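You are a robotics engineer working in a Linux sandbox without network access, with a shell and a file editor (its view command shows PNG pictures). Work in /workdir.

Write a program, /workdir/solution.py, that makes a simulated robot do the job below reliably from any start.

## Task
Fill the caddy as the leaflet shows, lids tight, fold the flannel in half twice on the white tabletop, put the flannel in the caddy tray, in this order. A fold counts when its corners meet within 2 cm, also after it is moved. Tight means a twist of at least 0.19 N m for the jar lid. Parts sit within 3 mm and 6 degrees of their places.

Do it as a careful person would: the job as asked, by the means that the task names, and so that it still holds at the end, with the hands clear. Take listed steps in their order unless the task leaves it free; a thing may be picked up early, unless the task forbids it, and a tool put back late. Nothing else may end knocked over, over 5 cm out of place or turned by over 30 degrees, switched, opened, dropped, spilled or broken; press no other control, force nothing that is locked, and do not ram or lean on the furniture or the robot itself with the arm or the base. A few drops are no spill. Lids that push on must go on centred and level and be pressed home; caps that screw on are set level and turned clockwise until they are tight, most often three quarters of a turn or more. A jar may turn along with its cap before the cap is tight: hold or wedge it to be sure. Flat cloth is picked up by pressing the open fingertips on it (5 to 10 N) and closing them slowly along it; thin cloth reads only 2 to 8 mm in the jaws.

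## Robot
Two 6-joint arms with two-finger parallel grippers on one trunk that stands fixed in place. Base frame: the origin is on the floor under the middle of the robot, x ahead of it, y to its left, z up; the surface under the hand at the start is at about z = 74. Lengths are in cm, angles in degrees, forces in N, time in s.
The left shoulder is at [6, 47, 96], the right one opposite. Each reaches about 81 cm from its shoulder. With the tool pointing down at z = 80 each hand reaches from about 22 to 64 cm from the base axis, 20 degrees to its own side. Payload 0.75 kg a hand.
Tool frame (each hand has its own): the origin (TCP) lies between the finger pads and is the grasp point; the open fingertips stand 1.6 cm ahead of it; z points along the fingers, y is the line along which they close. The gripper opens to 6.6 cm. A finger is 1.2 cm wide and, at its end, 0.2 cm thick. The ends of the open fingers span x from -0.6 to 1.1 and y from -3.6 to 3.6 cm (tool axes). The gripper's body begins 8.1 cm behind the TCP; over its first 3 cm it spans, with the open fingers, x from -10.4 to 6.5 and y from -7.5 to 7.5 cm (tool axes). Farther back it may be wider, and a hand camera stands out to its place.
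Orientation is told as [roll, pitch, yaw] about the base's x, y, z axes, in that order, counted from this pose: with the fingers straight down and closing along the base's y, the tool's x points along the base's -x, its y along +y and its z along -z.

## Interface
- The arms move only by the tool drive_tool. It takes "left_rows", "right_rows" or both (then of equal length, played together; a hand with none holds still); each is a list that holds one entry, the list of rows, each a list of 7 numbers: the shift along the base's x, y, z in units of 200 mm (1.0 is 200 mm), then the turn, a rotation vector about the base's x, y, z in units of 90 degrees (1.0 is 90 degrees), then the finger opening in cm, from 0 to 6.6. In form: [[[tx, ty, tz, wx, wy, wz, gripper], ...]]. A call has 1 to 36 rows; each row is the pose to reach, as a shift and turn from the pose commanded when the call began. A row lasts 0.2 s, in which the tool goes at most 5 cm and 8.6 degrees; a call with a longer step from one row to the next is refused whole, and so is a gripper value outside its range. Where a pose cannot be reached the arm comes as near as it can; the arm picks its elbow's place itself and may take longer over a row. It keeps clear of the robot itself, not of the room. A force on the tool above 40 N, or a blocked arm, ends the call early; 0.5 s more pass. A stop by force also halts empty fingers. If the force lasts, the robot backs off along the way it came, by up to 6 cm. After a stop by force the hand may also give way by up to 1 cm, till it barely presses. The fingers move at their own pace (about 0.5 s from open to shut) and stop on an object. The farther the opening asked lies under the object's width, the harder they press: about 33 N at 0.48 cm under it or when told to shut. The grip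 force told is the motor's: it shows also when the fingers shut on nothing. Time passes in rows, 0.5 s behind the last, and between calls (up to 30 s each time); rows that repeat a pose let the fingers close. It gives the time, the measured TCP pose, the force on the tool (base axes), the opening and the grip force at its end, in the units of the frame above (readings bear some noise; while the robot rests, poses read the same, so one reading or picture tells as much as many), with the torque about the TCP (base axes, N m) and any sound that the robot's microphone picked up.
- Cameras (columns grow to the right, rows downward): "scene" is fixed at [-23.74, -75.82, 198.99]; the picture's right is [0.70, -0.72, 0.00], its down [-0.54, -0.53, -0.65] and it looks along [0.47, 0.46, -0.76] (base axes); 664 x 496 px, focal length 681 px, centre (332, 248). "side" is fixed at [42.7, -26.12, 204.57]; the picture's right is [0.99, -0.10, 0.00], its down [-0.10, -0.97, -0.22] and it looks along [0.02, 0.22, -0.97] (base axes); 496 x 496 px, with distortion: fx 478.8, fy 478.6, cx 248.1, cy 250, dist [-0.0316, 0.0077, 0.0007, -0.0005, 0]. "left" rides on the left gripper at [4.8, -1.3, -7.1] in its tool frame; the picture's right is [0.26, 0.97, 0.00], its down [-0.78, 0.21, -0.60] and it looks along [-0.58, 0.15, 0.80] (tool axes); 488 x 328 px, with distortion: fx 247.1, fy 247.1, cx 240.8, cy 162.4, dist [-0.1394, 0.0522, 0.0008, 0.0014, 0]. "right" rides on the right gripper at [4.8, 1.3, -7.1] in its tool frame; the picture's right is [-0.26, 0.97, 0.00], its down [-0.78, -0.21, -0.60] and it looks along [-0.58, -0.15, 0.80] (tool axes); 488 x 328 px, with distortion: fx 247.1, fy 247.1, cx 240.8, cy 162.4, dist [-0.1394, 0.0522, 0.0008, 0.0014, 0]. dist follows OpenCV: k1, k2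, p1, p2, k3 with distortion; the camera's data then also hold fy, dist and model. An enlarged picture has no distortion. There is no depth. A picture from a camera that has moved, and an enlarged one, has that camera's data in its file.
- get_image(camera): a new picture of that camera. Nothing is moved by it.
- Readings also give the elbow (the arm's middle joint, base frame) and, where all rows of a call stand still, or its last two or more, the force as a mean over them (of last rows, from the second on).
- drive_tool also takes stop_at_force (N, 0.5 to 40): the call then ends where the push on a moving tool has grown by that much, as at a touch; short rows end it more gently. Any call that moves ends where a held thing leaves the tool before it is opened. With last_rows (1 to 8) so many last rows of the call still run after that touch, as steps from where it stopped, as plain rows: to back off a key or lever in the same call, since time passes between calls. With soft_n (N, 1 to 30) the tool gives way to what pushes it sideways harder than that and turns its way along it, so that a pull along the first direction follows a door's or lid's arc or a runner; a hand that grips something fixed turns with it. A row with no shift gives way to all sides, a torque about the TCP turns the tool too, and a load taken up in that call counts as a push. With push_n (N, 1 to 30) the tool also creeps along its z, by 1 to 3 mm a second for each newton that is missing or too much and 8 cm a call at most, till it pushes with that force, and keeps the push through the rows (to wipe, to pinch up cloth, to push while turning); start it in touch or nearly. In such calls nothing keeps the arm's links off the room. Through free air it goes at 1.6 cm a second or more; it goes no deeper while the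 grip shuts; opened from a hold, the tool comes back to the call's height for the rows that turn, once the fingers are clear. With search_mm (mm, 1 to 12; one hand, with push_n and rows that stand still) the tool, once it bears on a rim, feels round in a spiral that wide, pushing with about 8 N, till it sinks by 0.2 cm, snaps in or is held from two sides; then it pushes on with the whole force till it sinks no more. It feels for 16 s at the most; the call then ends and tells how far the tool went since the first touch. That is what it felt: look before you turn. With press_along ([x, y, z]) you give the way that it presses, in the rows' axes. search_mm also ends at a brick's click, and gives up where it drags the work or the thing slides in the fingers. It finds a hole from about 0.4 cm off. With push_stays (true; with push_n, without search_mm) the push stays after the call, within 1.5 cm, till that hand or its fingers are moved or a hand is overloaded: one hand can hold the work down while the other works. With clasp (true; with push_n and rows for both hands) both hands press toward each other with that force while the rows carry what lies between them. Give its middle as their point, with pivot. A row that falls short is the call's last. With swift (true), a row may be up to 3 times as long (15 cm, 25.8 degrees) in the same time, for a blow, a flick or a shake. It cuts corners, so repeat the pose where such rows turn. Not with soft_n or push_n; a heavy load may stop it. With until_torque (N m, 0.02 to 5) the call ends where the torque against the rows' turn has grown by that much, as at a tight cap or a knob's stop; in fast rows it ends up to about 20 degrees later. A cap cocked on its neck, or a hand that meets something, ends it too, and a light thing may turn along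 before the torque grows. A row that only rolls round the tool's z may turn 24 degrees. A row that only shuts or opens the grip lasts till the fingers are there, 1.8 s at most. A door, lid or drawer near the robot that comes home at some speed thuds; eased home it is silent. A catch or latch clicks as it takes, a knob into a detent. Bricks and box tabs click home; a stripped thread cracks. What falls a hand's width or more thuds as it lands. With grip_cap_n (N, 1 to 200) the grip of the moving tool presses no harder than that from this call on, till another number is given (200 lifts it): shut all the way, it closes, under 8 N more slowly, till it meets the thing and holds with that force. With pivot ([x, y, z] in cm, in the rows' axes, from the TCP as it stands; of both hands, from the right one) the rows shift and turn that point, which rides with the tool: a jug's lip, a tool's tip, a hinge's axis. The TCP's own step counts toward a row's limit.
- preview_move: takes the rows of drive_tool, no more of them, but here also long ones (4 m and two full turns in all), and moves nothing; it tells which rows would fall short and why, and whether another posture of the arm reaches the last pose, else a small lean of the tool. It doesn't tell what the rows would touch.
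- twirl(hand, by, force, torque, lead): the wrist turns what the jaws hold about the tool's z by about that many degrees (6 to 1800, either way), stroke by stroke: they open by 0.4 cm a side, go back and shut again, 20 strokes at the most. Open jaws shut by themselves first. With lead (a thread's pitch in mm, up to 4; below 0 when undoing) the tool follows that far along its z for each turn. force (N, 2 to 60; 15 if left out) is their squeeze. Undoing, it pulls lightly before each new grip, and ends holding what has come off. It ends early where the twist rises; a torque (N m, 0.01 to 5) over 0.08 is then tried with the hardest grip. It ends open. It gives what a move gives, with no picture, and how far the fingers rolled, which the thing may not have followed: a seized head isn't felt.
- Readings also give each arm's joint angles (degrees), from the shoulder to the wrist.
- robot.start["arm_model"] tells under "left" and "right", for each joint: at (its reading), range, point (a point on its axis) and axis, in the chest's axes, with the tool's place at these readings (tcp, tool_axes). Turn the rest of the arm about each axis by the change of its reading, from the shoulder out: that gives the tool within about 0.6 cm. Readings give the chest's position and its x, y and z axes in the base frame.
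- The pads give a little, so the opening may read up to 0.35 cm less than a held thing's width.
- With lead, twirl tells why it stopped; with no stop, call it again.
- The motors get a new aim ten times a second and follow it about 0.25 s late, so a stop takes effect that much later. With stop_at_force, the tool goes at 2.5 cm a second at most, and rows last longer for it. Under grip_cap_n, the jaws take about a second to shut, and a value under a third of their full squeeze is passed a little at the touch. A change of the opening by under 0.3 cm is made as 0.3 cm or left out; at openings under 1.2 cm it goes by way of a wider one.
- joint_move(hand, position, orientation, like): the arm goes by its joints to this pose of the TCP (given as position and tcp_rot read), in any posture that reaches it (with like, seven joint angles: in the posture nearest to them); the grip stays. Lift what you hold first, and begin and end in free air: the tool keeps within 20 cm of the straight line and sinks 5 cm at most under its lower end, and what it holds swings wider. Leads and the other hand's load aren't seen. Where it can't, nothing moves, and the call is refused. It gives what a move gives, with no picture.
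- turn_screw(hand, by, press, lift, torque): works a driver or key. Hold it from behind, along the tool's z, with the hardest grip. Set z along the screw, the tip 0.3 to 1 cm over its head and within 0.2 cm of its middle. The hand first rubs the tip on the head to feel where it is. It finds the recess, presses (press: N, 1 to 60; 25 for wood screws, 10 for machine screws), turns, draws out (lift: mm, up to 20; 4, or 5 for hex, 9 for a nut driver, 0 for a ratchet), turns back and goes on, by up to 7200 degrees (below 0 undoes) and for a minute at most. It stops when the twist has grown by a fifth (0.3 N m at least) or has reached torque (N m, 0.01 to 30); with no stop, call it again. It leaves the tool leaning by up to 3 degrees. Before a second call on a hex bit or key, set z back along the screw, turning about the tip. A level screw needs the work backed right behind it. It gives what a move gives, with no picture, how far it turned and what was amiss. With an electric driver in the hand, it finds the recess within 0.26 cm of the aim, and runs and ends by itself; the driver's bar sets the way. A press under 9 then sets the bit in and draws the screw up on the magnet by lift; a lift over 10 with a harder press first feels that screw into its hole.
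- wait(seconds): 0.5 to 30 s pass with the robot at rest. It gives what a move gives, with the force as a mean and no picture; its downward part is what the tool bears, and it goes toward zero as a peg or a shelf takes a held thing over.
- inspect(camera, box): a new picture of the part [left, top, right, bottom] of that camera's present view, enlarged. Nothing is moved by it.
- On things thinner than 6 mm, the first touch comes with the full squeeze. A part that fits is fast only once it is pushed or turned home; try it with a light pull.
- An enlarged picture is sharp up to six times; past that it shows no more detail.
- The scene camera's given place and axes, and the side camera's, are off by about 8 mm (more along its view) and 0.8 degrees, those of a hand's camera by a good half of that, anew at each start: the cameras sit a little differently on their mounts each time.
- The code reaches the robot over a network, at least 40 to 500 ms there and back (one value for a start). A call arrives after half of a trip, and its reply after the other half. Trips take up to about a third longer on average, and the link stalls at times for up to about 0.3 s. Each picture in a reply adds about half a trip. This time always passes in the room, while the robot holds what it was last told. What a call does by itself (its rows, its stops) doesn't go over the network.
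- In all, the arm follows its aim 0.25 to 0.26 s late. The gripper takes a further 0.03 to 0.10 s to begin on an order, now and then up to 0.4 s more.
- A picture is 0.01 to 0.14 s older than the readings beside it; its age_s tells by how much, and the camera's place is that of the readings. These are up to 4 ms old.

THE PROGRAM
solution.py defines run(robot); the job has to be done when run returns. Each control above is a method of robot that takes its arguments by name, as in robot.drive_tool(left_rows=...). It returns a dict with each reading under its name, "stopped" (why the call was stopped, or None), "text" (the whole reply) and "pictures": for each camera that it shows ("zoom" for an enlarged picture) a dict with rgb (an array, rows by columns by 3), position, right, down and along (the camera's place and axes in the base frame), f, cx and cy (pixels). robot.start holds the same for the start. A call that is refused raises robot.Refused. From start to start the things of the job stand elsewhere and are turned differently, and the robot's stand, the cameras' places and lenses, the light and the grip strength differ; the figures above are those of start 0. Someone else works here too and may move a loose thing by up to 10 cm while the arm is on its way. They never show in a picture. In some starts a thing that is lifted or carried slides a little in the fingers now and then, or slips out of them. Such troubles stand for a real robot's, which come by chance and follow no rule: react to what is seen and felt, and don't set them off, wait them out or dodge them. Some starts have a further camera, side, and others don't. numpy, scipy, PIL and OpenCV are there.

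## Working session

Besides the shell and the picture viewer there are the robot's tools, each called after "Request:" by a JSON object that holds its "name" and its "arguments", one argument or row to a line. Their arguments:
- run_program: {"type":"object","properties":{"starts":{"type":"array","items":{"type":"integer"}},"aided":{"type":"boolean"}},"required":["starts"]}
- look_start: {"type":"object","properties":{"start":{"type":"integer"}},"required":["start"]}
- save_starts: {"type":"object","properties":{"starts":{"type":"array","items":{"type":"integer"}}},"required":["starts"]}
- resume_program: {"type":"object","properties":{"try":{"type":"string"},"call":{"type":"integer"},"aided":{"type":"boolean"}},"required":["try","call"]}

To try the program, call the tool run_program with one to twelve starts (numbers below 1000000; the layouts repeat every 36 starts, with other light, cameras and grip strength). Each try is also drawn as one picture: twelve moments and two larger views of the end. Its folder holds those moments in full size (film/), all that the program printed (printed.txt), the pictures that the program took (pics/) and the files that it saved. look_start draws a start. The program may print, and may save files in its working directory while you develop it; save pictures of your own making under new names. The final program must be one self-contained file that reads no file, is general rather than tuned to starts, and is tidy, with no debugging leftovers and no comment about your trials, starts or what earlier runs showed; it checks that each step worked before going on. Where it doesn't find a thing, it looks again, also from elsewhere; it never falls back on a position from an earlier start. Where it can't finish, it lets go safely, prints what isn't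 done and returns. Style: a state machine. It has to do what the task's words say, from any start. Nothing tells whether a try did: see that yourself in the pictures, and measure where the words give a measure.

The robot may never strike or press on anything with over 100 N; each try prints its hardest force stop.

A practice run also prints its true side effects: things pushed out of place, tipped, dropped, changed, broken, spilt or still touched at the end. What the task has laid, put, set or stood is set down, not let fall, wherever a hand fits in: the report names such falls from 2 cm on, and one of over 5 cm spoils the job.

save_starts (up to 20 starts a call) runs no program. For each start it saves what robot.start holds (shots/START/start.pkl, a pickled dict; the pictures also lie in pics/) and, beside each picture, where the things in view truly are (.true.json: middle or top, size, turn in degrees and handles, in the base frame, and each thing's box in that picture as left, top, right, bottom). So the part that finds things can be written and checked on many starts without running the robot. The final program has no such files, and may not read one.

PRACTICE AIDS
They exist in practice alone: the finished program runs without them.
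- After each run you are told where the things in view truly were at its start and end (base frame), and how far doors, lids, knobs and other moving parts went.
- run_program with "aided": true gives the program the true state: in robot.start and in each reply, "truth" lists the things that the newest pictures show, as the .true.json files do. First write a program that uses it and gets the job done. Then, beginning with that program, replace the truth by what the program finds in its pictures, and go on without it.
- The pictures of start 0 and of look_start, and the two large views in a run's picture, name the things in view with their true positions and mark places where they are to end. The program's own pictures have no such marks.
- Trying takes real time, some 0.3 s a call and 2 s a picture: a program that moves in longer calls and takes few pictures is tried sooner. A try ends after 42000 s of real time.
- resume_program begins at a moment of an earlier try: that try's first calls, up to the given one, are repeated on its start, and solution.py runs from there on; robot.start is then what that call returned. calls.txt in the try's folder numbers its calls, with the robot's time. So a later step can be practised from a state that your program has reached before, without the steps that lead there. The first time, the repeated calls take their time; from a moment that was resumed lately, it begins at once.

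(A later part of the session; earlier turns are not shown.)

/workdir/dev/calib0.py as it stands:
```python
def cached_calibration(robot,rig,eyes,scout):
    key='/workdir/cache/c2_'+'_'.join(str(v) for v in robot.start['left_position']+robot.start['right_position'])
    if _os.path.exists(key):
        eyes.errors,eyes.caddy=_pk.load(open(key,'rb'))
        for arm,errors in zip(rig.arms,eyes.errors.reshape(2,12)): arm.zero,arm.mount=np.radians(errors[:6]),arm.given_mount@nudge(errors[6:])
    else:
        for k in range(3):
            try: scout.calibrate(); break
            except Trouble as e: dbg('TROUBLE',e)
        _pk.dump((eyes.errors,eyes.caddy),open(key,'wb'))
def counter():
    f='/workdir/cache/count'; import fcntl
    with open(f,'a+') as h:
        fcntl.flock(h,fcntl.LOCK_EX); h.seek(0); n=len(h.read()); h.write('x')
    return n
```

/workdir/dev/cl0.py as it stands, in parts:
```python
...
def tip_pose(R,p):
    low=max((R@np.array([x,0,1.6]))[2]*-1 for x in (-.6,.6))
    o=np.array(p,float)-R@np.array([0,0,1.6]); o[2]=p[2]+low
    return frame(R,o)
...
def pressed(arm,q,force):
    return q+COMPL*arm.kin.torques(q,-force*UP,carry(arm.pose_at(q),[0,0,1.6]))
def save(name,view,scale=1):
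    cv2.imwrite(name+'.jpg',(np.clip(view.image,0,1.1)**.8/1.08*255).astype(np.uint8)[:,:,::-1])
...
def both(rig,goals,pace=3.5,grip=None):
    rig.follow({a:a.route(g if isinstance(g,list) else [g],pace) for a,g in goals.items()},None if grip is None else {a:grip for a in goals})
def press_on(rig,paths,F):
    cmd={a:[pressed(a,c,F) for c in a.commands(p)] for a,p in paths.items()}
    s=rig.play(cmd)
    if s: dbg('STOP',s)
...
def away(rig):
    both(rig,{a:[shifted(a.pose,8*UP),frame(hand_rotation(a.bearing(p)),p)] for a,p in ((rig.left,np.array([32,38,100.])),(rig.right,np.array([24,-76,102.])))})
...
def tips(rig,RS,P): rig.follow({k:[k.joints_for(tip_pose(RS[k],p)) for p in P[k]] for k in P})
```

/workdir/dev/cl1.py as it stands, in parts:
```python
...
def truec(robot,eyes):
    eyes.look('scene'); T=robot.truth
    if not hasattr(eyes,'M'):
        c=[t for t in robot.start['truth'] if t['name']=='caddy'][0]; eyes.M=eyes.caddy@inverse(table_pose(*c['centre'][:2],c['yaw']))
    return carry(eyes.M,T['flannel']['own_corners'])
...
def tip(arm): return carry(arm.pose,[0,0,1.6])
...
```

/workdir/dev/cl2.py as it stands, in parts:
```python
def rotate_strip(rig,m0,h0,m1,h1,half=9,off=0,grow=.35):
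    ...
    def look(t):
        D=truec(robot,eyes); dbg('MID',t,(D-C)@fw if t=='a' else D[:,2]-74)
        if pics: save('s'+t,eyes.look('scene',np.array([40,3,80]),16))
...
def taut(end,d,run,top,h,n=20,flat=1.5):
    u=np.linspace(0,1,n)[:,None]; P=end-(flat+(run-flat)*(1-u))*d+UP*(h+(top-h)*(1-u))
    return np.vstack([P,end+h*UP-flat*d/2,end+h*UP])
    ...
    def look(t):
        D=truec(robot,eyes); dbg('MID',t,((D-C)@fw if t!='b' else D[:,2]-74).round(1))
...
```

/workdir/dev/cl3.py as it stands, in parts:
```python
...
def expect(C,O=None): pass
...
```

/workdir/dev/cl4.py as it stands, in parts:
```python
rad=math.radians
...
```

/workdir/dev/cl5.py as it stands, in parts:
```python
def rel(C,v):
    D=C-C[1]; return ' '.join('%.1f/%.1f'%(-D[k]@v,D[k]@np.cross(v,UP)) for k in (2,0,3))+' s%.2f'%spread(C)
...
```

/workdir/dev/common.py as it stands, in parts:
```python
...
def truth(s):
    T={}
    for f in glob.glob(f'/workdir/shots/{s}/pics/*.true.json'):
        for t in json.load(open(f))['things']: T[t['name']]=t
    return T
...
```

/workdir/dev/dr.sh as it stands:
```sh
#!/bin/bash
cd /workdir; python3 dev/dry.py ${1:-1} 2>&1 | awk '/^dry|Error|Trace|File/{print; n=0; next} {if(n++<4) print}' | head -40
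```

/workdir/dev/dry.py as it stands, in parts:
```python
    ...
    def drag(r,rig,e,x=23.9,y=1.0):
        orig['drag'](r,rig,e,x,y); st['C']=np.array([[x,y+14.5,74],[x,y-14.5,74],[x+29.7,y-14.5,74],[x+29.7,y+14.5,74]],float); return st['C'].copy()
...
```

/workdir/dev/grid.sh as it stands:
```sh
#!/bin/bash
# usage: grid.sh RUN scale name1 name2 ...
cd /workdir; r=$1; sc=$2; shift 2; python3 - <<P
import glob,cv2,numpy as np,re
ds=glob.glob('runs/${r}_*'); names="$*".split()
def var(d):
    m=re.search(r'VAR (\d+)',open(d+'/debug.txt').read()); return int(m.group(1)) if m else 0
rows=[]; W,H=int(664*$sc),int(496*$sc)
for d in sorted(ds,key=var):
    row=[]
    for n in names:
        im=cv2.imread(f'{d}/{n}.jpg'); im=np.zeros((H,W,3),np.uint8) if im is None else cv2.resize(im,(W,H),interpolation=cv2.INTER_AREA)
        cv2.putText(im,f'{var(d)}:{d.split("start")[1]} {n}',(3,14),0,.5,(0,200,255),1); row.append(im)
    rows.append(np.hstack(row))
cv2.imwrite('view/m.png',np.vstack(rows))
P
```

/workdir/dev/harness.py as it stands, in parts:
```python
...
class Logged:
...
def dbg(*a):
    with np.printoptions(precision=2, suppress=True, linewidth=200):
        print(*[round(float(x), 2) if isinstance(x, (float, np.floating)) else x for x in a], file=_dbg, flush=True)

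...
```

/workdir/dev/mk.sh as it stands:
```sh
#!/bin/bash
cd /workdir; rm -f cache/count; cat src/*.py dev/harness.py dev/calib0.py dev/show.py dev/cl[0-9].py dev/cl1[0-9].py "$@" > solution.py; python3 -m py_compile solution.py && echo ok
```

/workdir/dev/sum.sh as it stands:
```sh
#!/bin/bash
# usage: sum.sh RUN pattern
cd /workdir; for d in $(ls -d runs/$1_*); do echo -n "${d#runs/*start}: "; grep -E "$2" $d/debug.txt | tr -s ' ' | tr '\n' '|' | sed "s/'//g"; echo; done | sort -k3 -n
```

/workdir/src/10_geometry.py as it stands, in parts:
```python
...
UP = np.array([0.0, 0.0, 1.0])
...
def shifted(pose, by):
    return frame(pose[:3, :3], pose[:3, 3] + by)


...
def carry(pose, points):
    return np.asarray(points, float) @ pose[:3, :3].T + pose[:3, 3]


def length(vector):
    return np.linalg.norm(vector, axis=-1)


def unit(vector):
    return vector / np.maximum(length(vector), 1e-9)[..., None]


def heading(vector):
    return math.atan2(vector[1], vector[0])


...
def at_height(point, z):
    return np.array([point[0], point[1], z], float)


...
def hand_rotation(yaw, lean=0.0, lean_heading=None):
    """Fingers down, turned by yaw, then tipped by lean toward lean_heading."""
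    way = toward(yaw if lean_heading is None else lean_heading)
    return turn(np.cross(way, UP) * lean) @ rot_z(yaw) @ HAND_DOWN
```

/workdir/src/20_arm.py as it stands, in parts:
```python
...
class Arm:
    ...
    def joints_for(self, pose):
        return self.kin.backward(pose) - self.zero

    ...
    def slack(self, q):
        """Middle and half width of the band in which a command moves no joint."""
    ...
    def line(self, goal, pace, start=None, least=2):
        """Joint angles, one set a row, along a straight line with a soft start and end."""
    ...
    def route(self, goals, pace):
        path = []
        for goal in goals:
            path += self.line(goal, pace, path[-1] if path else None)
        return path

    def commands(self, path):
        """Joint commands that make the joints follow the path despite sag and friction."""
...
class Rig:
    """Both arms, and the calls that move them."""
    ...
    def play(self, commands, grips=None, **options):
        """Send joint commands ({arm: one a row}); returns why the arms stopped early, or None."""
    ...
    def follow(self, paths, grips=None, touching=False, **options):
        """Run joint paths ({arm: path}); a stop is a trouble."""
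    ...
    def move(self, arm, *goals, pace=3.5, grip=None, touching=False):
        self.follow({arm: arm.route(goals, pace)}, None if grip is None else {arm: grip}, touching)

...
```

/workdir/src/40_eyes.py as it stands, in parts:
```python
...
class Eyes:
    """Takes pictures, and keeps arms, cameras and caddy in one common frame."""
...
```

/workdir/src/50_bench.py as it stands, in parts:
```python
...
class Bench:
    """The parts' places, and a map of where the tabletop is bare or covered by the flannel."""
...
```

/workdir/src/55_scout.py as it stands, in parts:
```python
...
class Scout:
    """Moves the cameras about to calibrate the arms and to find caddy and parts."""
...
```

Request:
{"name": "run_program", "arguments": {
  "starts": [33,105,141,177,213,249],
  "aided": true
}}

```text
start 33: the program ran to its end; ended at 224 s after 109 calls; force stops 0; side effects: none; picture: runs/057_start33/film.png
truly, at the start (base frame, cm): caddy middle [46.9, -31.0, 75.5], turned 70.0 degrees; soaking jar middle [32.6, 28.0, 76.8], turned -9.0 degrees; ring sieve middle [32.9, 40.0, 76.3], turned 20.0 degrees; silver wash bottle middle [48.6, 54.4, 78.5], turned 135.0 degrees; eye loupe middle [44.2, 34.2, 76.2], turned -122.0 degrees; ring brush middle [26.3, 32.2, 78.5], turned -59.0 degrees; jar lid middle [54.0, 41.6, 74.7], turned 42.0 degrees; bottle cap middle [50.0, 23.3, 75.0], turned -127.0 degrees; flannel middle [47.0, 6.3, 74.2], its own corners [[30.8, 19.1, 74.1], [33.7, -9.3, 74.3], [63.2, -6.6, 74.1], [60.5, 21.9, 74.1]], 97% lying open; white tabletop top [56.2, 7.5, 74.0], turned -90.0 degrees; caddy tray top [42.6, -29.5, 74.8], turned 70.0 degrees
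truly, at the end (base frame, cm): caddy middle [46.9, -31.0, 75.5], turned 70.0 degrees; soaking jar middle [32.6, 28.0, 76.8], turned -9.0 degrees; ring sieve middle [32.9, 40.0, 76.3], turned 20.0 degrees; silver wash bottle middle [48.6, 54.4, 78.5], turned 135.0 degrees; eye loupe middle [44.2, 34.2, 76.2], turned -122.0 degrees; ring brush middle [26.3, 32.2, 78.5], turned -59.0 degrees; jar lid middle [54.0, 41.6, 74.7], turned 42.0 degrees; bottle cap middle [50.0, 23.3, 75.0], turned -127.0 degrees; flannel middle [40.1, 0.0, 74.4], its own corners [[53.3, -6.2, 74.1], [26.8, -7.6, 74.1], [27.2, -8.3, 74.2], [51.9, -7.7, 75.0]], 47% lying open; white tabletop top [56.2, 7.5, 74.0], turned -90.0 degrees; caddy tray top [42.6, -29.5, 74.8], turned 70.0 degrees

start 105: the program ran to its end; ended at 214 s after 105 calls; force stops 0; side effects: none; picture: runs/057_start105/film.png
truly, at the start (base frame, cm): caddy middle [46.9, -31.1, 75.5], turned 70.0 degrees; soaking jar middle [32.6, 27.9, 76.8], turned -9.0 degrees; ring sieve middle [32.9, 40.0, 76.3], turned 20.0 degrees; silver wash bottle middle [48.6, 54.3, 78.5], turned 135.0 degrees; eye loupe middle [44.2, 34.2, 76.2], turned -122.0 degrees; ring brush middle [26.3, 32.2, 78.5], turned -59.0 degrees; jar lid middle [54.0, 41.6, 74.7], turned 42.0 degrees; bottle cap middle [50.0, 23.3, 75.0], turned -127.0 degrees; flannel middle [47.0, 6.3, 74.2], its own corners [[30.8, 19.1, 74.1], [33.6, -9.3, 74.3], [63.2, -6.6, 74.1], [60.5, 21.9, 74.1]], 97% lying open; white tabletop top [56.2, 7.5, 74.0], turned -90.0 degrees; caddy tray top [42.6, -29.5, 74.8], turned 70.0 degrees
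truly, at the end (base frame, cm): caddy middle [46.9, -31.1, 75.5], turned 70.0 degrees; soaking jar middle [32.6, 27.9, 76.8], turned -9.0 degrees; ring sieve middle [32.9, 40.0, 76.3], turned 20.0 degrees; silver wash bottle middle [48.6, 54.3, 78.5], turned 135.0 degrees; eye loupe middle [44.2, 34.2, 76.2], turned -122.0 degrees; ring brush middle [26.3, 32.2, 78.5], turned -59.0 degrees; jar lid middle [54.0, 41.6, 74.7], turned 42.0 degrees; bottle cap middle [50.0, 23.3, 75.0], turned -127.0 degrees; flannel middle [40.5, 0.6, 74.3], its own corners [[54.3, -6.0, 74.1], [26.3, -6.9, 74.1], [27.5, -7.6, 74.2], [54.4, -6.0, 74.2]], 49% lying open; white tabletop top [56.2, 7.5, 74.0], turned -90.0 degrees; caddy tray top [42.6, -29.5, 74.8], turned 70.0 degrees

start 141: the program ran to its end; ended at 268 s after 107 calls; force stops 0; side effects: none; picture: runs/057_start141/film.png
truly, at the start (base frame, cm): caddy middle [46.9, -31.1, 75.5], turned 70.0 degrees; soaking jar middle [32.6, 27.9, 76.8], turned -9.0 degrees; ring sieve middle [32.9, 40.0, 76.3], turned 20.0 degrees; silver wash bottle middle [48.6, 54.3, 78.5], turned 135.0 degrees; eye loupe middle [44.2, 34.2, 76.2], turned -122.0 degrees; ring brush middle [26.3, 32.2, 78.5], turned -59.0 degrees; jar lid middle [54.0, 41.6, 74.7], turned 42.0 degrees; bottle cap middle [50.0, 23.3, 75.0], turned -127.0 degrees; flannel middle [47.0, 6.3, 74.2], its own corners [[30.8, 19.1, 74.1], [33.6, -9.3, 74.3], [63.2, -6.6, 74.1], [60.5, 21.9, 74.1]], 97% lying open; white tabletop top [56.2, 7.5, 74.0], turned -90.0 degrees; caddy tray top [42.6, -29.5, 74.8], turned 70.0 degrees
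truly, at the end (base frame, cm): caddy middle [46.9, -31.1, 75.5], turned 70.0 degrees; soaking jar middle [32.6, 27.9, 76.8], turned -9.0 degrees; ring sieve middle [32.9, 40.0, 76.3], turned 20.0 degrees; silver wash bottle middle [48.6, 54.3, 78.5], turned 135.0 degrees; eye loupe middle [44.2, 34.2, 76.2], turned -122.0 degrees; ring brush middle [26.3, 32.2, 78.5], turned -59.0 degrees; jar lid middle [54.0, 41.6, 74.7], turned 42.0 degrees; bottle cap middle [50.0, 23.3, 75.0], turned -127.0 degrees; flannel middle [40.8, -0.1, 74.5], its own corners [[51.2, -7.0, 74.5], [27.6, -7.9, 74.1], [28.6, -9.1, 74.1], [51.5, -7.2, 74.2]], 46% lying open; white tabletop top [56.2, 7.5, 74.0], turned -90.0 degrees; caddy tray top [42.6, -29.5, 74.8], turned 70.0 degrees

start 177: the program ran to its end; ended at 223 s after 106 calls; force stops 0; side effects: none; picture: runs/057_start177/film.png
truly, at the start (base frame, cm): caddy middle [46.9, -31.1, 75.5], turned 70.0 degrees; soaking jar middle [32.6, 27.9, 76.8], turned -9.0 degrees; ring sieve middle [32.9, 40.0, 76.3], turned 20.0 degrees; silver wash bottle middle [48.6, 54.3, 78.5], turned 135.0 degrees; eye loupe middle [44.2, 34.2, 76.2], turned -122.0 degrees; ring brush middle [26.3, 32.2, 78.5], turned -59.0 degrees; jar lid middle [54.0, 41.6, 74.7], turned 42.0 degrees; bottle cap middle [50.0, 23.3, 75.0], turned -127.0 degrees; flannel middle [47.0, 6.3, 74.2], its own corners [[30.8, 19.1, 74.1], [33.6, -9.3, 74.3], [63.2, -6.6, 74.1], [60.5, 21.9, 74.1]], 97% lying open; white tabletop top [56.2, 7.5, 74.0], turned -90.0 degrees; caddy tray top [42.6, -29.5, 74.8], turned 70.0 degrees
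truly, at the end (base frame, cm): caddy middle [46.9, -31.1, 75.5], turned 70.0 degrees; soaking jar middle [32.6, 27.9, 76.8], turned -9.0 degrees; ring sieve middle [32.9, 40.0, 76.3], turned 20.0 degrees; silver wash bottle middle [48.6, 54.3, 78.5], turned 135.0 degrees; eye loupe middle [44.2, 34.2, 76.2], turned -122.0 degrees; ring brush middle [26.3, 32.2, 78.5], turned -59.0 degrees; jar lid middle [54.0, 41.6, 74.7], turned 42.0 degrees; bottle cap middle [50.0, 23.3, 75.0], turned -127.0 degrees; flannel middle [39.7, 0.1, 74.4], its own corners [[52.0, -6.7, 75.0], [26.4, -6.9, 74.1], [26.4, -7.1, 74.3], [50.7, -8.1, 74.5]], 47% lying open; white tabletop top [56.2, 7.5, 74.0], turned -90.0 degrees; caddy tray top [42.6, -29.5, 74.8], turned 70.0 degrees

start 213: the program ran to its end; ended at 207 s after 105 calls; force stops 0; side effects: none; picture: runs/057_start213/film.png
truly, at the start (base frame, cm): caddy middle [46.9, -31.0, 75.5], turned 70.0 degrees; soaking jar middle [32.6, 28.0, 76.8], turned -9.0 degrees; ring sieve middle [32.9, 40.0, 76.3], turned 20.0 degrees; silver wash bottle middle [48.6, 54.4, 78.5], turned 135.0 degrees; eye loupe middle [44.2, 34.2, 76.2], turned -122.0 degrees; ring brush middle [26.3, 32.2, 78.5], turned -59.0 degrees; jar lid middle [54.0, 41.6, 74.7], turned 42.0 degrees; bottle cap middle [50.0, 23.3, 75.0], turned -127.0 degrees; flannel middle [47.0, 6.3, 74.2], its own corners [[30.8, 19.1, 74.1], [33.7, -9.3, 74.3], [63.2, -6.6, 74.1], [60.5, 21.9, 74.1]], 97% lying open; white tabletop top [56.2, 7.5, 74.0], turned -90.0 degrees; caddy tray top [42.6, -29.5, 74.8], turned 70.0 degrees
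truly, at the end (base frame, cm): caddy middle [46.9, -31.0, 75.5], turned 70.0 degrees; soaking jar middle [32.6, 28.0, 76.8], turned -9.0 degrees; ring sieve middle [32.9, 40.0, 76.3], turned 20.0 degrees; silver wash bottle middle [48.6, 54.4, 78.5], turned 135.0 degrees; eye loupe middle [44.2, 34.2, 76.2], turned -122.0 degrees; ring brush middle [26.3, 32.2, 78.5], turned -59.0 degrees; jar lid middle [54.0, 41.6, 74.7], turned 42.0 degrees; bottle cap middle [50.0, 23.3, 75.0], turned -127.0 degrees; flannel middle [39.7, 0.9, 74.4], its own corners [[52.2, -6.4, 74.1], [27.1, -6.8, 74.1], [28.6, -7.8, 74.2], [52.6, -6.1, 75.4]], 47% lying open; white tabletop top [56.2, 7.5, 74.0], turned -90.0 degrees; caddy tray top [42.6, -29.5, 74.8], turned 70.0 degrees

start 249: the program ran to its end; ended at 221 s after 104 calls; force stops 0; side effects: none; picture: runs/057_start249/film.png
truly, at the start (base frame, cm): caddy middle [46.9, -31.0, 75.5], turned 70.0 degrees; soaking jar middle [32.6, 28.0, 76.8], turned -9.0 degrees; ring sieve middle [32.9, 40.0, 76.3], turned 20.0 degrees; silver wash bottle middle [48.6, 54.4, 78.5], turned 135.0 degrees; eye loupe middle [44.2, 34.2, 76.2], turned -122.0 degrees; ring brush middle [26.3, 32.2, 78.5], turned -59.0 degrees; jar lid middle [54.0, 41.6, 74.7], turned 42.0 degrees; bottle cap middle [50.0, 23.3, 75.0], turned -127.0 degrees; flannel middle [47.0, 6.3, 74.2], its own corners [[30.8, 19.1, 74.1], [33.7, -9.3, 74.3], [63.2, -6.6, 74.1], [60.5, 21.9, 74.1]], 97% lying open; white tabletop top [56.2, 7.5, 74.0], turned -90.0 degrees; caddy tray top [42.6, -29.5, 74.8], turned 70.0 degrees
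truly, at the end (base frame, cm): caddy middle [46.9, -31.0, 75.5], turned 70.0 degrees; soaking jar middle [32.6, 28.0, 76.8], turned -9.0 degrees; ring sieve middle [32.9, 40.0, 76.3], turned 20.0 degrees; silver wash bottle middle [48.6, 54.4, 78.5], turned 135.0 degrees; eye loupe middle [44.2, 34.2, 76.2], turned -122.0 degrees; ring brush middle [26.3, 32.2, 78.5], turned -59.0 degrees; jar lid middle [54.0, 41.6, 74.7], turned 42.0 degrees; bottle cap middle [50.0, 23.3, 75.0], turned -127.0 degrees; flannel middle [40.3, 1.0, 74.4], its own corners [[56.0, -4.3, 74.1], [27.7, -7.1, 74.1], [27.6, -7.7, 74.3], [53.2, -5.8, 74.4]], 50% lying open; white tabletop top [56.2, 7.5, 74.0], turned -90.0 degrees; caddy tray top [42.6, -29.5, 74.8], turned 70.0 degrees
```

```bash
cd /workdir && grep -hE '^T|CRASH' runs/057_*/debug.txt | sort; dev/grid.sh 057 0.4 t4
```

```text
T (4.4, 10, 1) z-0.15 fix-0.49 f18.3 dz-0.01 w2.00 top2.1 bot2.1 sh-0.2 w0.90 top2.9 bot2.8 sh-0.1 undo 0.4 0.4
T (4.4, 10, 1) z-0.20 fix-0.03 f15.5 dz-0.01 w2.11 top2.8 bot2.3 sh0.5 w0.28 top3.3 bot2.7 sh0.3 undo 1.6 1.1
T (4.4, 10, 3) z-0.15 fix-0.53 f17.8 dz-0.02 w2.02 top0.5 bot0.5 sh-0.4 S w0.28 top-0.3 bot1.2 sh-0.0 undo -0.4 0.1
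T (4.4, 10, 3) z-0.20 fix-0.04 f11.0 dz-0.00 w2.04 top1.7 bot1.5 sh-0.5 S w0.73 top2.6 bot2.7 sh-0.4 undo -0.0 0.7
T (4.4, 2, 1) z-0.14 fix0.35 f1.2 dz0.06 w2.07 top0.9 bot0.1 sh-0.3 w0.39 top1.0 bot-0.1 sh0.3 undo -1.0 -2.4
T (4.4, 2, 1) z-0.26 fix1.57 f0.4 dz0.15 w2.09 top0.7 bot0.6 sh-0.3 w0.19 top0.6 bot0.3 sh-0.3 undo 0.1 -0.9
T (4.4, 2, 3) z-0.23 fix-0.28 f2.6 dz0.04 w2.07 top1.6 bot0.7 sh0.6 w0.20 top2.0 bot0.4 sh0.6 undo -0.0 -0.3
T (4.4, 2, 3) z-0.24 fix-0.06 f1.5 dz0.04 w2.02 top2.0 bot0.9 sh0.4 w0.21 top2.6 bot0.5 sh0.4 undo 1.0 0.4
T (4.4, 5, 1) z-0.14 fix0.11 f10.7 dz0.07 w2.06 top0.5 bot0.5 sh-0.3 w0.55 top1.5 bot0.4 sh-0.6 undo -0.2 -0.7
T (4.4, 5, 1) z-0.17 fix-0.29 f12.1 dz0.03 w2.16 top2.4 bot2.5 sh0.1 w0.62 top2.6 bot2.8 sh0.1 undo 1.5 1.4
T (4.4, 5, 3) z-0.19 fix-0.26 f4.4 dz0.02 w2.04 top0.7 bot0.1 sh0.7 w0.25 top4.4 bot1.9 sh0.9 undo 1.7 0.5
T (4.4, 5, 3) z-0.22 fix-0.47 f4.0 dz-0.01 w2.06 top2.6 bot2.1 sh-0.2 w0.27 top5.1 bot3.7 sh-0.3 undo 2.8 1.6
T (6.6, 10, 1) z-0.17 fix-0.37 f7.4 dz-0.00 w3.21 top4.5 bot4.2 sh0.4 w0.75 top7.3 bot5.2 sh0.5 undo 3.2 1.2
T (6.6, 10, 1) z-0.21 fix-0.28 f7.1 dz-0.00 w3.17 top3.2 bot3.1 sh-1.1 S w0.65 top3.9 bot4.9 sh-0.2 undo 0.8 1.4
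T (6.6, 10, 3) z-0.18 fix0.64 f5.4 dz-0.03 w3.23 top-2.0 bot-1.8 sh0.8 S w0.41 top-0.1 bot-0.8 sh-0.0 undo -1.8 -1.4
T (6.6, 10, 3) z-0.23 fix0.01 f15.5 dz-0.02 w3.16 top3.5 bot3.6 sh-0.0 w0.36 top6.1 bot6.2 sh-0.3 undo 3.2 3.1
T (6.6, 2, 1) z-0.20 fix-0.20 f9.2 dz0.02 w3.25 top-1.8 bot-0.9 sh0.5 w0.40 top-0.3 bot1.5 sh0.2 undo 1.5 1.5
T (6.6, 2, 1) z-0.24 fix-0.06 f11.0 dz0.01 w3.41 top2.7 bot2.6 sh0.5 w1.01 top3.6 bot3.5 sh0.8 undo 1.4 0.8
T (6.6, 2, 3) z-0.12 fix-0.51 f10.8 dz0.01 w3.19 top3.6 bot3.3 sh-0.5 w0.35 top6.5 bot6.8 sh-0.3 undo 3.0 3.2
T (6.6, 2, 3) z-0.19 fix-0.45 f11.2 dz0.02 w3.23 top3.7 bot3.6 sh0.1 S w0.64 top7.6 bot5.2 sh0.4 undo 4.0 2.7
T (6.6, 5, 1) z-0.20 fix0.44 f5.4 dz0.03 w3.28 top2.9 bot2.8 sh0.3 w0.43 top3.9 bot4.2 sh0.9 undo 3.0 3.8
T (6.6, 5, 1) z-0.24 fix-0.29 f6.0 dz0.02 w3.12 top4.1 bot3.8 sh0.1 w0.62 top8.6 bot7.9 sh0.4 undo 4.0 3.5
T (6.6, 5, 3) z-0.11 fix-0.34 f2.7 dz0.05 w3.28 top-0.0 bot-0.1 sh-0.6 w0.40 top3.0 bot2.3 sh-1.1 undo 3.6 3.2
T (6.6, 5, 3) z-0.17 fix-0.30 f2.4 dz0.04 w3.28 top4.2 bot4.0 sh-0.9 S w0.41 top7.8 bot8.0 sh-1.1 undo 2.5 2.0
```

```bash
cd /workdir; for d in runs/057_*; do grep -hE '^T|CRASH|VAR' $d/debug.txt; done; cat dev/exp19.py | cut -c1-260 | head -30; dev/sum.sh 031 'VAR|RID|PIN|T ' | cut -c1-600 | head -4
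```

```text
VAR 2
T (6.6, 10, 3) z-0.23 fix0.01 f15.5 dz-0.02 w3.16 top3.5 bot3.6 sh-0.0 w0.36 top6.1 bot6.2 sh-0.3 undo 3.2 3.1
T (4.4, 2, 3) z-0.23 fix-0.28 f2.6 dz0.04 w2.07 top1.6 bot0.7 sh0.6 w0.20 top2.0 bot0.4 sh0.6 undo -0.0 -0.3
T (4.4, 5, 3) z-0.19 fix-0.26 f4.4 dz0.02 w2.04 top0.7 bot0.1 sh0.7 w0.25 top4.4 bot1.9 sh0.9 undo 1.7 0.5
T (4.4, 10, 3) z-0.15 fix-0.53 f17.8 dz-0.02 w2.02 top0.5 bot0.5 sh-0.4 S w0.28 top-0.3 bot1.2 sh-0.0 undo -0.4 0.1
VAR 1
T (4.4, 5, 1) z-0.17 fix-0.29 f12.1 dz0.03 w2.16 top2.4 bot2.5 sh0.1 w0.62 top2.6 bot2.8 sh0.1 undo 1.5 1.4
T (4.4, 10, 1) z-0.15 fix-0.49 f18.3 dz-0.01 w2.00 top2.1 bot2.1 sh-0.2 w0.90 top2.9 bot2.8 sh-0.1 undo 0.4 0.4
T (6.6, 2, 3) z-0.12 fix-0.51 f10.8 dz0.01 w3.19 top3.6 bot3.3 sh-0.5 w0.35 top6.5 bot6.8 sh-0.3 undo 3.0 3.2
T (6.6, 5, 3) z-0.11 fix-0.34 f2.7 dz0.05 w3.28 top-0.0 bot-0.1 sh-0.6 w0.40 top3.0 bot2.3 sh-1.1 undo 3.6 3.2
VAR 5
T (4.4, 2, 3) z-0.24 fix-0.06 f1.5 dz0.04 w2.02 top2.0 bot0.9 sh0.4 w0.21 top2.6 bot0.5 sh0.4 undo 1.0 0.4
T (4.4, 5, 3) z-0.22 fix-0.47 f4.0 dz-0.01 w2.06 top2.6 bot2.1 sh-0.2 w0.27 top5.1 bot3.7 sh-0.3 undo 2.8 1.6
T (4.4, 10, 3) z-0.20 fix-0.04 f11.0 dz-0.00 w2.04 top1.7 bot1.5 sh-0.5 S w0.73 top2.6 bot2.7 sh-0.4 undo -0.0 0.7
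T (6.6, 2, 1) z-0.20 fix-0.20 f9.2 dz0.02 w3.25 top-1.8 bot-0.9 sh0.5 w0.40 top-0.3 bot1.5 sh0.2 undo 1.5 1.5
VAR 0
T (6.6, 2, 1) z-0.24 fix-0.06 f11.0 dz0.01 w3.41 top2.7 bot2.6 sh0.5 w1.01 top3.6 bot3.5 sh0.8 undo 1.4 0.8
T (6.6, 5, 1) z-0.24 fix-0.29 f6.0 dz0.02 w3.12 top4.1 bot3.8 sh0.1 w0.62 top8.6 bot7.9 sh0.4 undo 4.0 3.5
T (6.6, 10, 1) z-0.21 fix-0.28 f7.1 dz-0.00 w3.17 top3.2 bot3.1 sh-1.1 S w0.65 top3.9 bot4.9 sh-0.2 undo 0.8 1.4
T (4.4, 2, 1) z-0.26 fix1.57 f0.4 dz0.15 w2.09 top0.7 bot0.6 sh-0.3 w0.19 top0.6 bot0.3 sh-0.3 undo 0.1 -0.9
VAR 3
T (6.6, 5, 1) z-0.20 fix0.44 f5.4 dz0.03 w3.28 top2.9 bot2.8 sh0.3 w0.43 top3.9 bot4.2 sh0.9 undo 3.0 3.8
T (6.6, 10, 1) z-0.17 fix-0.37 f7.4 dz-0.00 w3.21 top4.5 bot4.2 sh0.4 w0.75 top7.3 bot5.2 sh0.5 undo 3.2 1.2
T (4.4, 2, 1) z-0.14 fix0.35 f1.2 dz0.06 w2.07 top0.9 bot0.1 sh-0.3 w0.39 top1.0 bot-0.1 sh0.3 undo -1.0 -2.4
T (4.4, 5, 1) z-0.14 fix0.11 f10.7 dz0.07 w2.06 top0.5 bot0.5 sh-0.3 w0.55 top1.5 bot0.4 sh-0.6 undo -0.2 -0.7
VAR 4
T (4.4, 10, 1) z-0.20 fix-0.03 f15.5 dz-0.01 w2.11 top2.8 bot2.3 sh0.5 w0.28 top3.3 bot2.7 sh0.3 undo 1.6 1.1
T (6.6, 2, 3) z-0.19 fix-0.45 f11.2 dz0.02 w3.23 top3.7 bot3.6 sh0.1 S w0.64 top7.6 bot5.2 sh0.4 undo 4.0 2.7
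T (6.6, 5, 3) z-0.17 fix-0.30 f2.4 dz0.04 w3.28 top4.2 bot4.0 sh-0.9 S w0.41 top7.8 bot8.0 sh-1.1 undo 2.5 2.0
T (6.6, 10, 3) z-0.18 fix0.64 f5.4 dz-0.03 w3.23 top-2.0 bot-1.8 sh0.8 S w0.41 top-0.1 bot-0.8 sh-0.0 undo -1.8 -1.4
FV=[dict(side=s,w=w,rel=r,h=h,k=-.8) for r,h in (('air',2.2),('wipe',1.1)) for s,w in ((7.4,3.8),(7.4,4.8),(6,4.2))]
def main(robot):
    robot=Logged(robot); n=counter(); rig=Rig(robot); eyes=Eyes(rig); cached_calibration(robot,rig,eyes); dbg('VAR',n,*FV[n%6].values())
    G=page(robot,rig,eyes,fold_a(robot,rig,eyes),**FV[n%6])
    carry3(robot,rig,eyes,'o2',pos=0,w=4.8,tilt=6)
249: VAR 0|
69: VAR 1|
177: VAR 2|
105: VAR 3|
```

View /workdir/view/m.png

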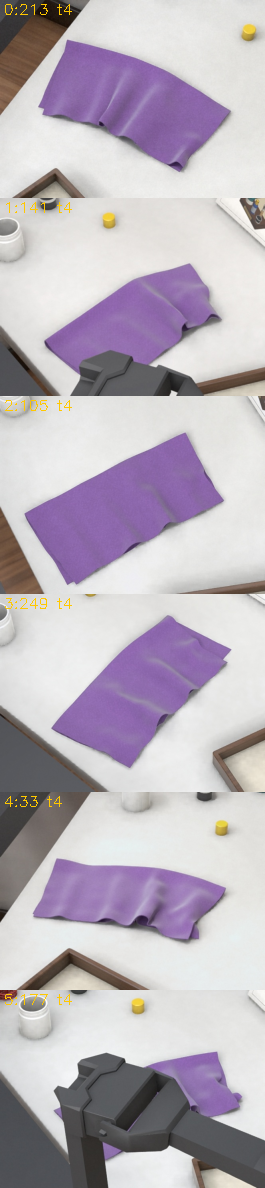

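```bash
cd /workdir
cat > dev/cl11.py <<'E'
def lowest(arm): return carry(arm.pose,[[x,s*(arm.width/2+.1),1.6] for x in(-.6,.6) for s in(-1,1)])[:,2].min()
def bear(rig,spec,w,F,z=74.0):
    """spec arm->(R,point). puts the open tips down and bears with F; returns hold commands and touched points"""
    P={a:tip_pose(R,at_height(g,z)) for a,(R,g) in spec.items()}
    both(rig,{a:[shifted(P[a],7*UP),shifted(P[a],2.5*UP)] for a in P},grip=w); both(rig,{a:shifted(P[a],.9*UP) for a in P},pace=1.0)
    for k in range(2):
        if max(length((a.place-P[a][:3,3])[:2]) for a in P)>.08: rig.follow({a:a.line(shifted(P[a],.8*UP),1.0,least=3) for a in P})
    paths={a:a.line(shifted(P[a],-.9*UP),.3,least=4) for a in P}; rig.play({a:a.commands(paths[a]) for a in P})
    g={a:at_height(spec[a][1],lowest(a)) for a in P}; hold={}
    for a in P:
        q=a.joints_for(tip_pose(spec[a][0],g[a])); middle,half=a.slack(q); hold[a]=pressed(a,q+middle+half*np.sign(paths[a][-1]-paths[a][0]),F)
    rig.play({a:[hold[a]]*2 for a in P}); return hold,g
def shut(rig,hold,w,rows=3,to=0):
    ws=np.arange(w-.33,to,-.33).tolist()+[to]; seq=np.append(np.repeat(ws,rows),[to]*2); stop=''
    for k in range(4):
        if not rig.play({a:[hold[a]]*len(seq) for a in hold},{a:seq for a in hold}): break
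        stop+='S'; x=max(a.width for a in hold); seq=np.append(seq[seq<x-.15],[to]*3)
    return stop+' '.join('%s%.2f'%(a.side[0],a.width) for a in hold)
def fold_hang(robot,rig,eyes,RS,e,RS2,w,F,rows,end,d,half,lam=0,name='t',top=None):
    L,A=rig.left,rig.right; C=truec(robot,eyes); fw=RS[A][:,1]*np.sign(RS[A][0,1])
    hold,a=bear(rig,{k:(RS[k],e[k]) for k in e},w,F); log=['z%.2f/%.2f'%(a[L][2]-74,a[A][2]-74),shut(rig,hold,w,rows)]; log.append(((truec(robot,eyes)-C)@fw)[[2,1,0,3]].round(1))
    hang=14.85-w/2+.3; both(rig,{k:tip_pose(RS[k],a[k]+(hang+3.5)*UP) for k in e},1.5); D=truec(robot,eyes); log.append((D-tip(A))[[2,1,0,3],2].round(1)); save(name+'3',eyes.look('scene',(tip(A)+tip(L))/2-6*UP,13))
    P={k:taut(np.array([end[0],end[1]+s*half,a[k][2]+.15]),d,hang+5.2,hang+1.2,.8) for k,s in ((L,1),(A,-1))}
    both(rig,{k:tip_pose(RS2[k],P[k][0]+2*UP) for k in e},1.5); tips(rig,RS2,P)
    ws=[1,2,3,4,5,6,6]; rig.play({k:k.commands([k.joints_for(tip_pose(RS2[k],P[k][-1]+x*(.08*UP+.3*d))) for x in ws]) for k in e},{k:ws for k in e})
    both(rig,{k:shifted(k.pose,7*UP+1.5*d+s*Y) for k,s in ((L,1),(A,-1))},1.5); return log
def first_fold(robot,rig,eyes,w=4.0,F=9,rows=2,xend=30):
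    L,A=rig.left,rig.right; C=drag(robot,rig,eyes,27); lean=rad(14); both(rig,{k:shifted(k.pose,6*UP) for k in rig.arms}); along=unit(at_height(C[3]+C[0]-C[2]-C[1],0))
    e={L:(C[3]+C[0])/2-3.3*along,A:(C[2]+C[1])/2+3.3*along}; RS={L:hand_rotation(heading(-along),lean),A:hand_rotation(heading(along),lean)}
    both(rig,{k:[tip_pose(RS[k],e[k]+10*UP)] for k in e})
    log=fold_hang(robot,rig,eyes,RS,e,{L:hand_rotation(-math.pi/2,lean),A:hand_rotation(math.pi/2,lean)},w,F,rows,(xend,1),-X,11.65,name='f')
    expect([[xend+13.5,1+s*14.8,74] for s in (1,-1,-1,1)]); C=truec(robot,eyes); dbg('GAP1',*log,np.array([C[3]-C[0],C[2]-C[1]])[:,:2].round(1).tolist()); along=unit(at_height(C[3]+C[0]-C[2]-C[1],0))
    rotate_strip(rig,C.mean(0)-7*np.cross(along,UP),heading(along),np.array([39.5,1.5,74]),0,9,0); away(rig); return truec(robot,eyes)
def second_fold(robot,rig,eyes,C,w=6.6,F=11,rows=3,sl=11.8,sr=3.0,lean=22,xend=32,bias=0):
    L,A=rig.left,rig.right; fw=unit(at_height(C[3]+C[0]-C[2]-C[1],0)); lf=np.cross(UP,fw); m=C.mean(0)+bias*fw
    RS={L:hand_rotation(heading(lf),rad(lean),heading(-lf)),A:hand_rotation(heading(-lf),rad(lean),heading(lf))}; e={L:m+sl*lf,A:m+sr*lf}
    both(rig,{k:tip_pose(RS[k],e[k]+12*UP+(3*lf if k is L else -3*lf)) for k in e})
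    log=fold_hang(robot,rig,eyes,RS,e,{k:hand_rotation(s*math.pi/2,rad(lean),-s*math.pi/2) for k,s in ((L,1),(A,-1))},w,F,rows,(xend,1.5),-X,(sl-sr)/2+.05); away(rig)
    c=np.array([xend+12,-6,74]); expect([c]*4,[c,c-14.8*X,c+14.8*(Y-X),c+14.8*Y]); G=truec(robot,eyes); save('t4',eyes.look('scene',c+7*(Y-X),12)); dbg('FOLD2',*log,'END',rel(G,-X)); return G
def carry_pinch(robot,rig,eyes,G,a=7.4,b=7.4,ang=0,w=6.6,F=13,rows=3,H=11):
    """a: from the open end toward the spine, b: from the open side toward the crease"""
    A=rig.right; v=-X; c=at_height(G.mean(0),74); g=c+a*v+b*Y; yaw=-math.pi/2+rad(ang); R=hand_rotation(yaw,rad(10),yaw+math.pi)
    rig.move(A,tip_pose(R,g+12*UP)); hold,t=bear(rig,{A:(R,g)},w,F,74.2); log=['z%.2f'%(t[A][2]-74),shut(rig,hold,w,rows)]; D=truec(robot,eyes); log+=[((D-G)@v)[[2,1,0,3]].round(1),'grip '+rel(D,v)]; save('c1',eyes.look('right'))
    rig.play({A:A.commands(A.line(tip_pose(R,t[A]+H*UP),1.2))}); D=truec(robot,eyes); log+=[(D-tip(A))[[2,1,0,3],2].round(1),((D-tip(A))@v)[[2,1,0,3]].round(1)]; save('c2',eyes.look('scene',tip(A)-2*UP,10))
    mid=np.array([38,-2,0]); e=at_height(mid+(g-(c+7.4*(v+Y))),t[A][2]+.3); rig.play({A:A.commands(A.route([tip_pose(R,e+H*UP),tip_pose(R,e)],1.0))}); log.append('down '+rel(truec(robot,eyes),v))
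    press_on(rig,{A:A.line(tip_pose(R,e-.3*UP),.3,least=3)},5); rig.play({A:[A.q+A.lag]*22},{A:np.linspace(0,6.6,21)[1:]}); rig.move(A,shifted(A.pose,6*UP),pace=1.5); away(rig)
    D=truec(robot,eyes); save('c4',eyes.look('scene',at_height(mid,74),12)); dbg('CARRY',*log,'END',rel(D,v),'z',(D[:,2]-74).round(1),robot.truth['flannel'].get('lies_open'))
E
cat > dev/exp42.py <<'E'
VS=[dict(w=6.6),dict(w=4.6)]; CS=[dict(),dict(a=4.5,b=5.5),dict(a=4.6,b=4.6,ang=45)]
def main(robot):
    robot=Logged(robot); n=counter(); rig=Rig(robot); eyes=Eyes(rig); bench=Bench(eyes); cached_calibration(robot,rig,eyes,Scout(rig,eyes,bench)); dbg('VAR',n,VS[n%2],CS[n%3])
    C=first_fold(robot,rig,eyes); G=second_fold(robot,rig,eyes,C,**VS[n%2]); carry_pinch(robot,rig,eyes,G,**CS[n%3])
E
dev/mk.sh dev/exp42.py && dev/dr.sh 3
```

```text
ok
dry 0 done
dry 1 done
dry 2 done
```

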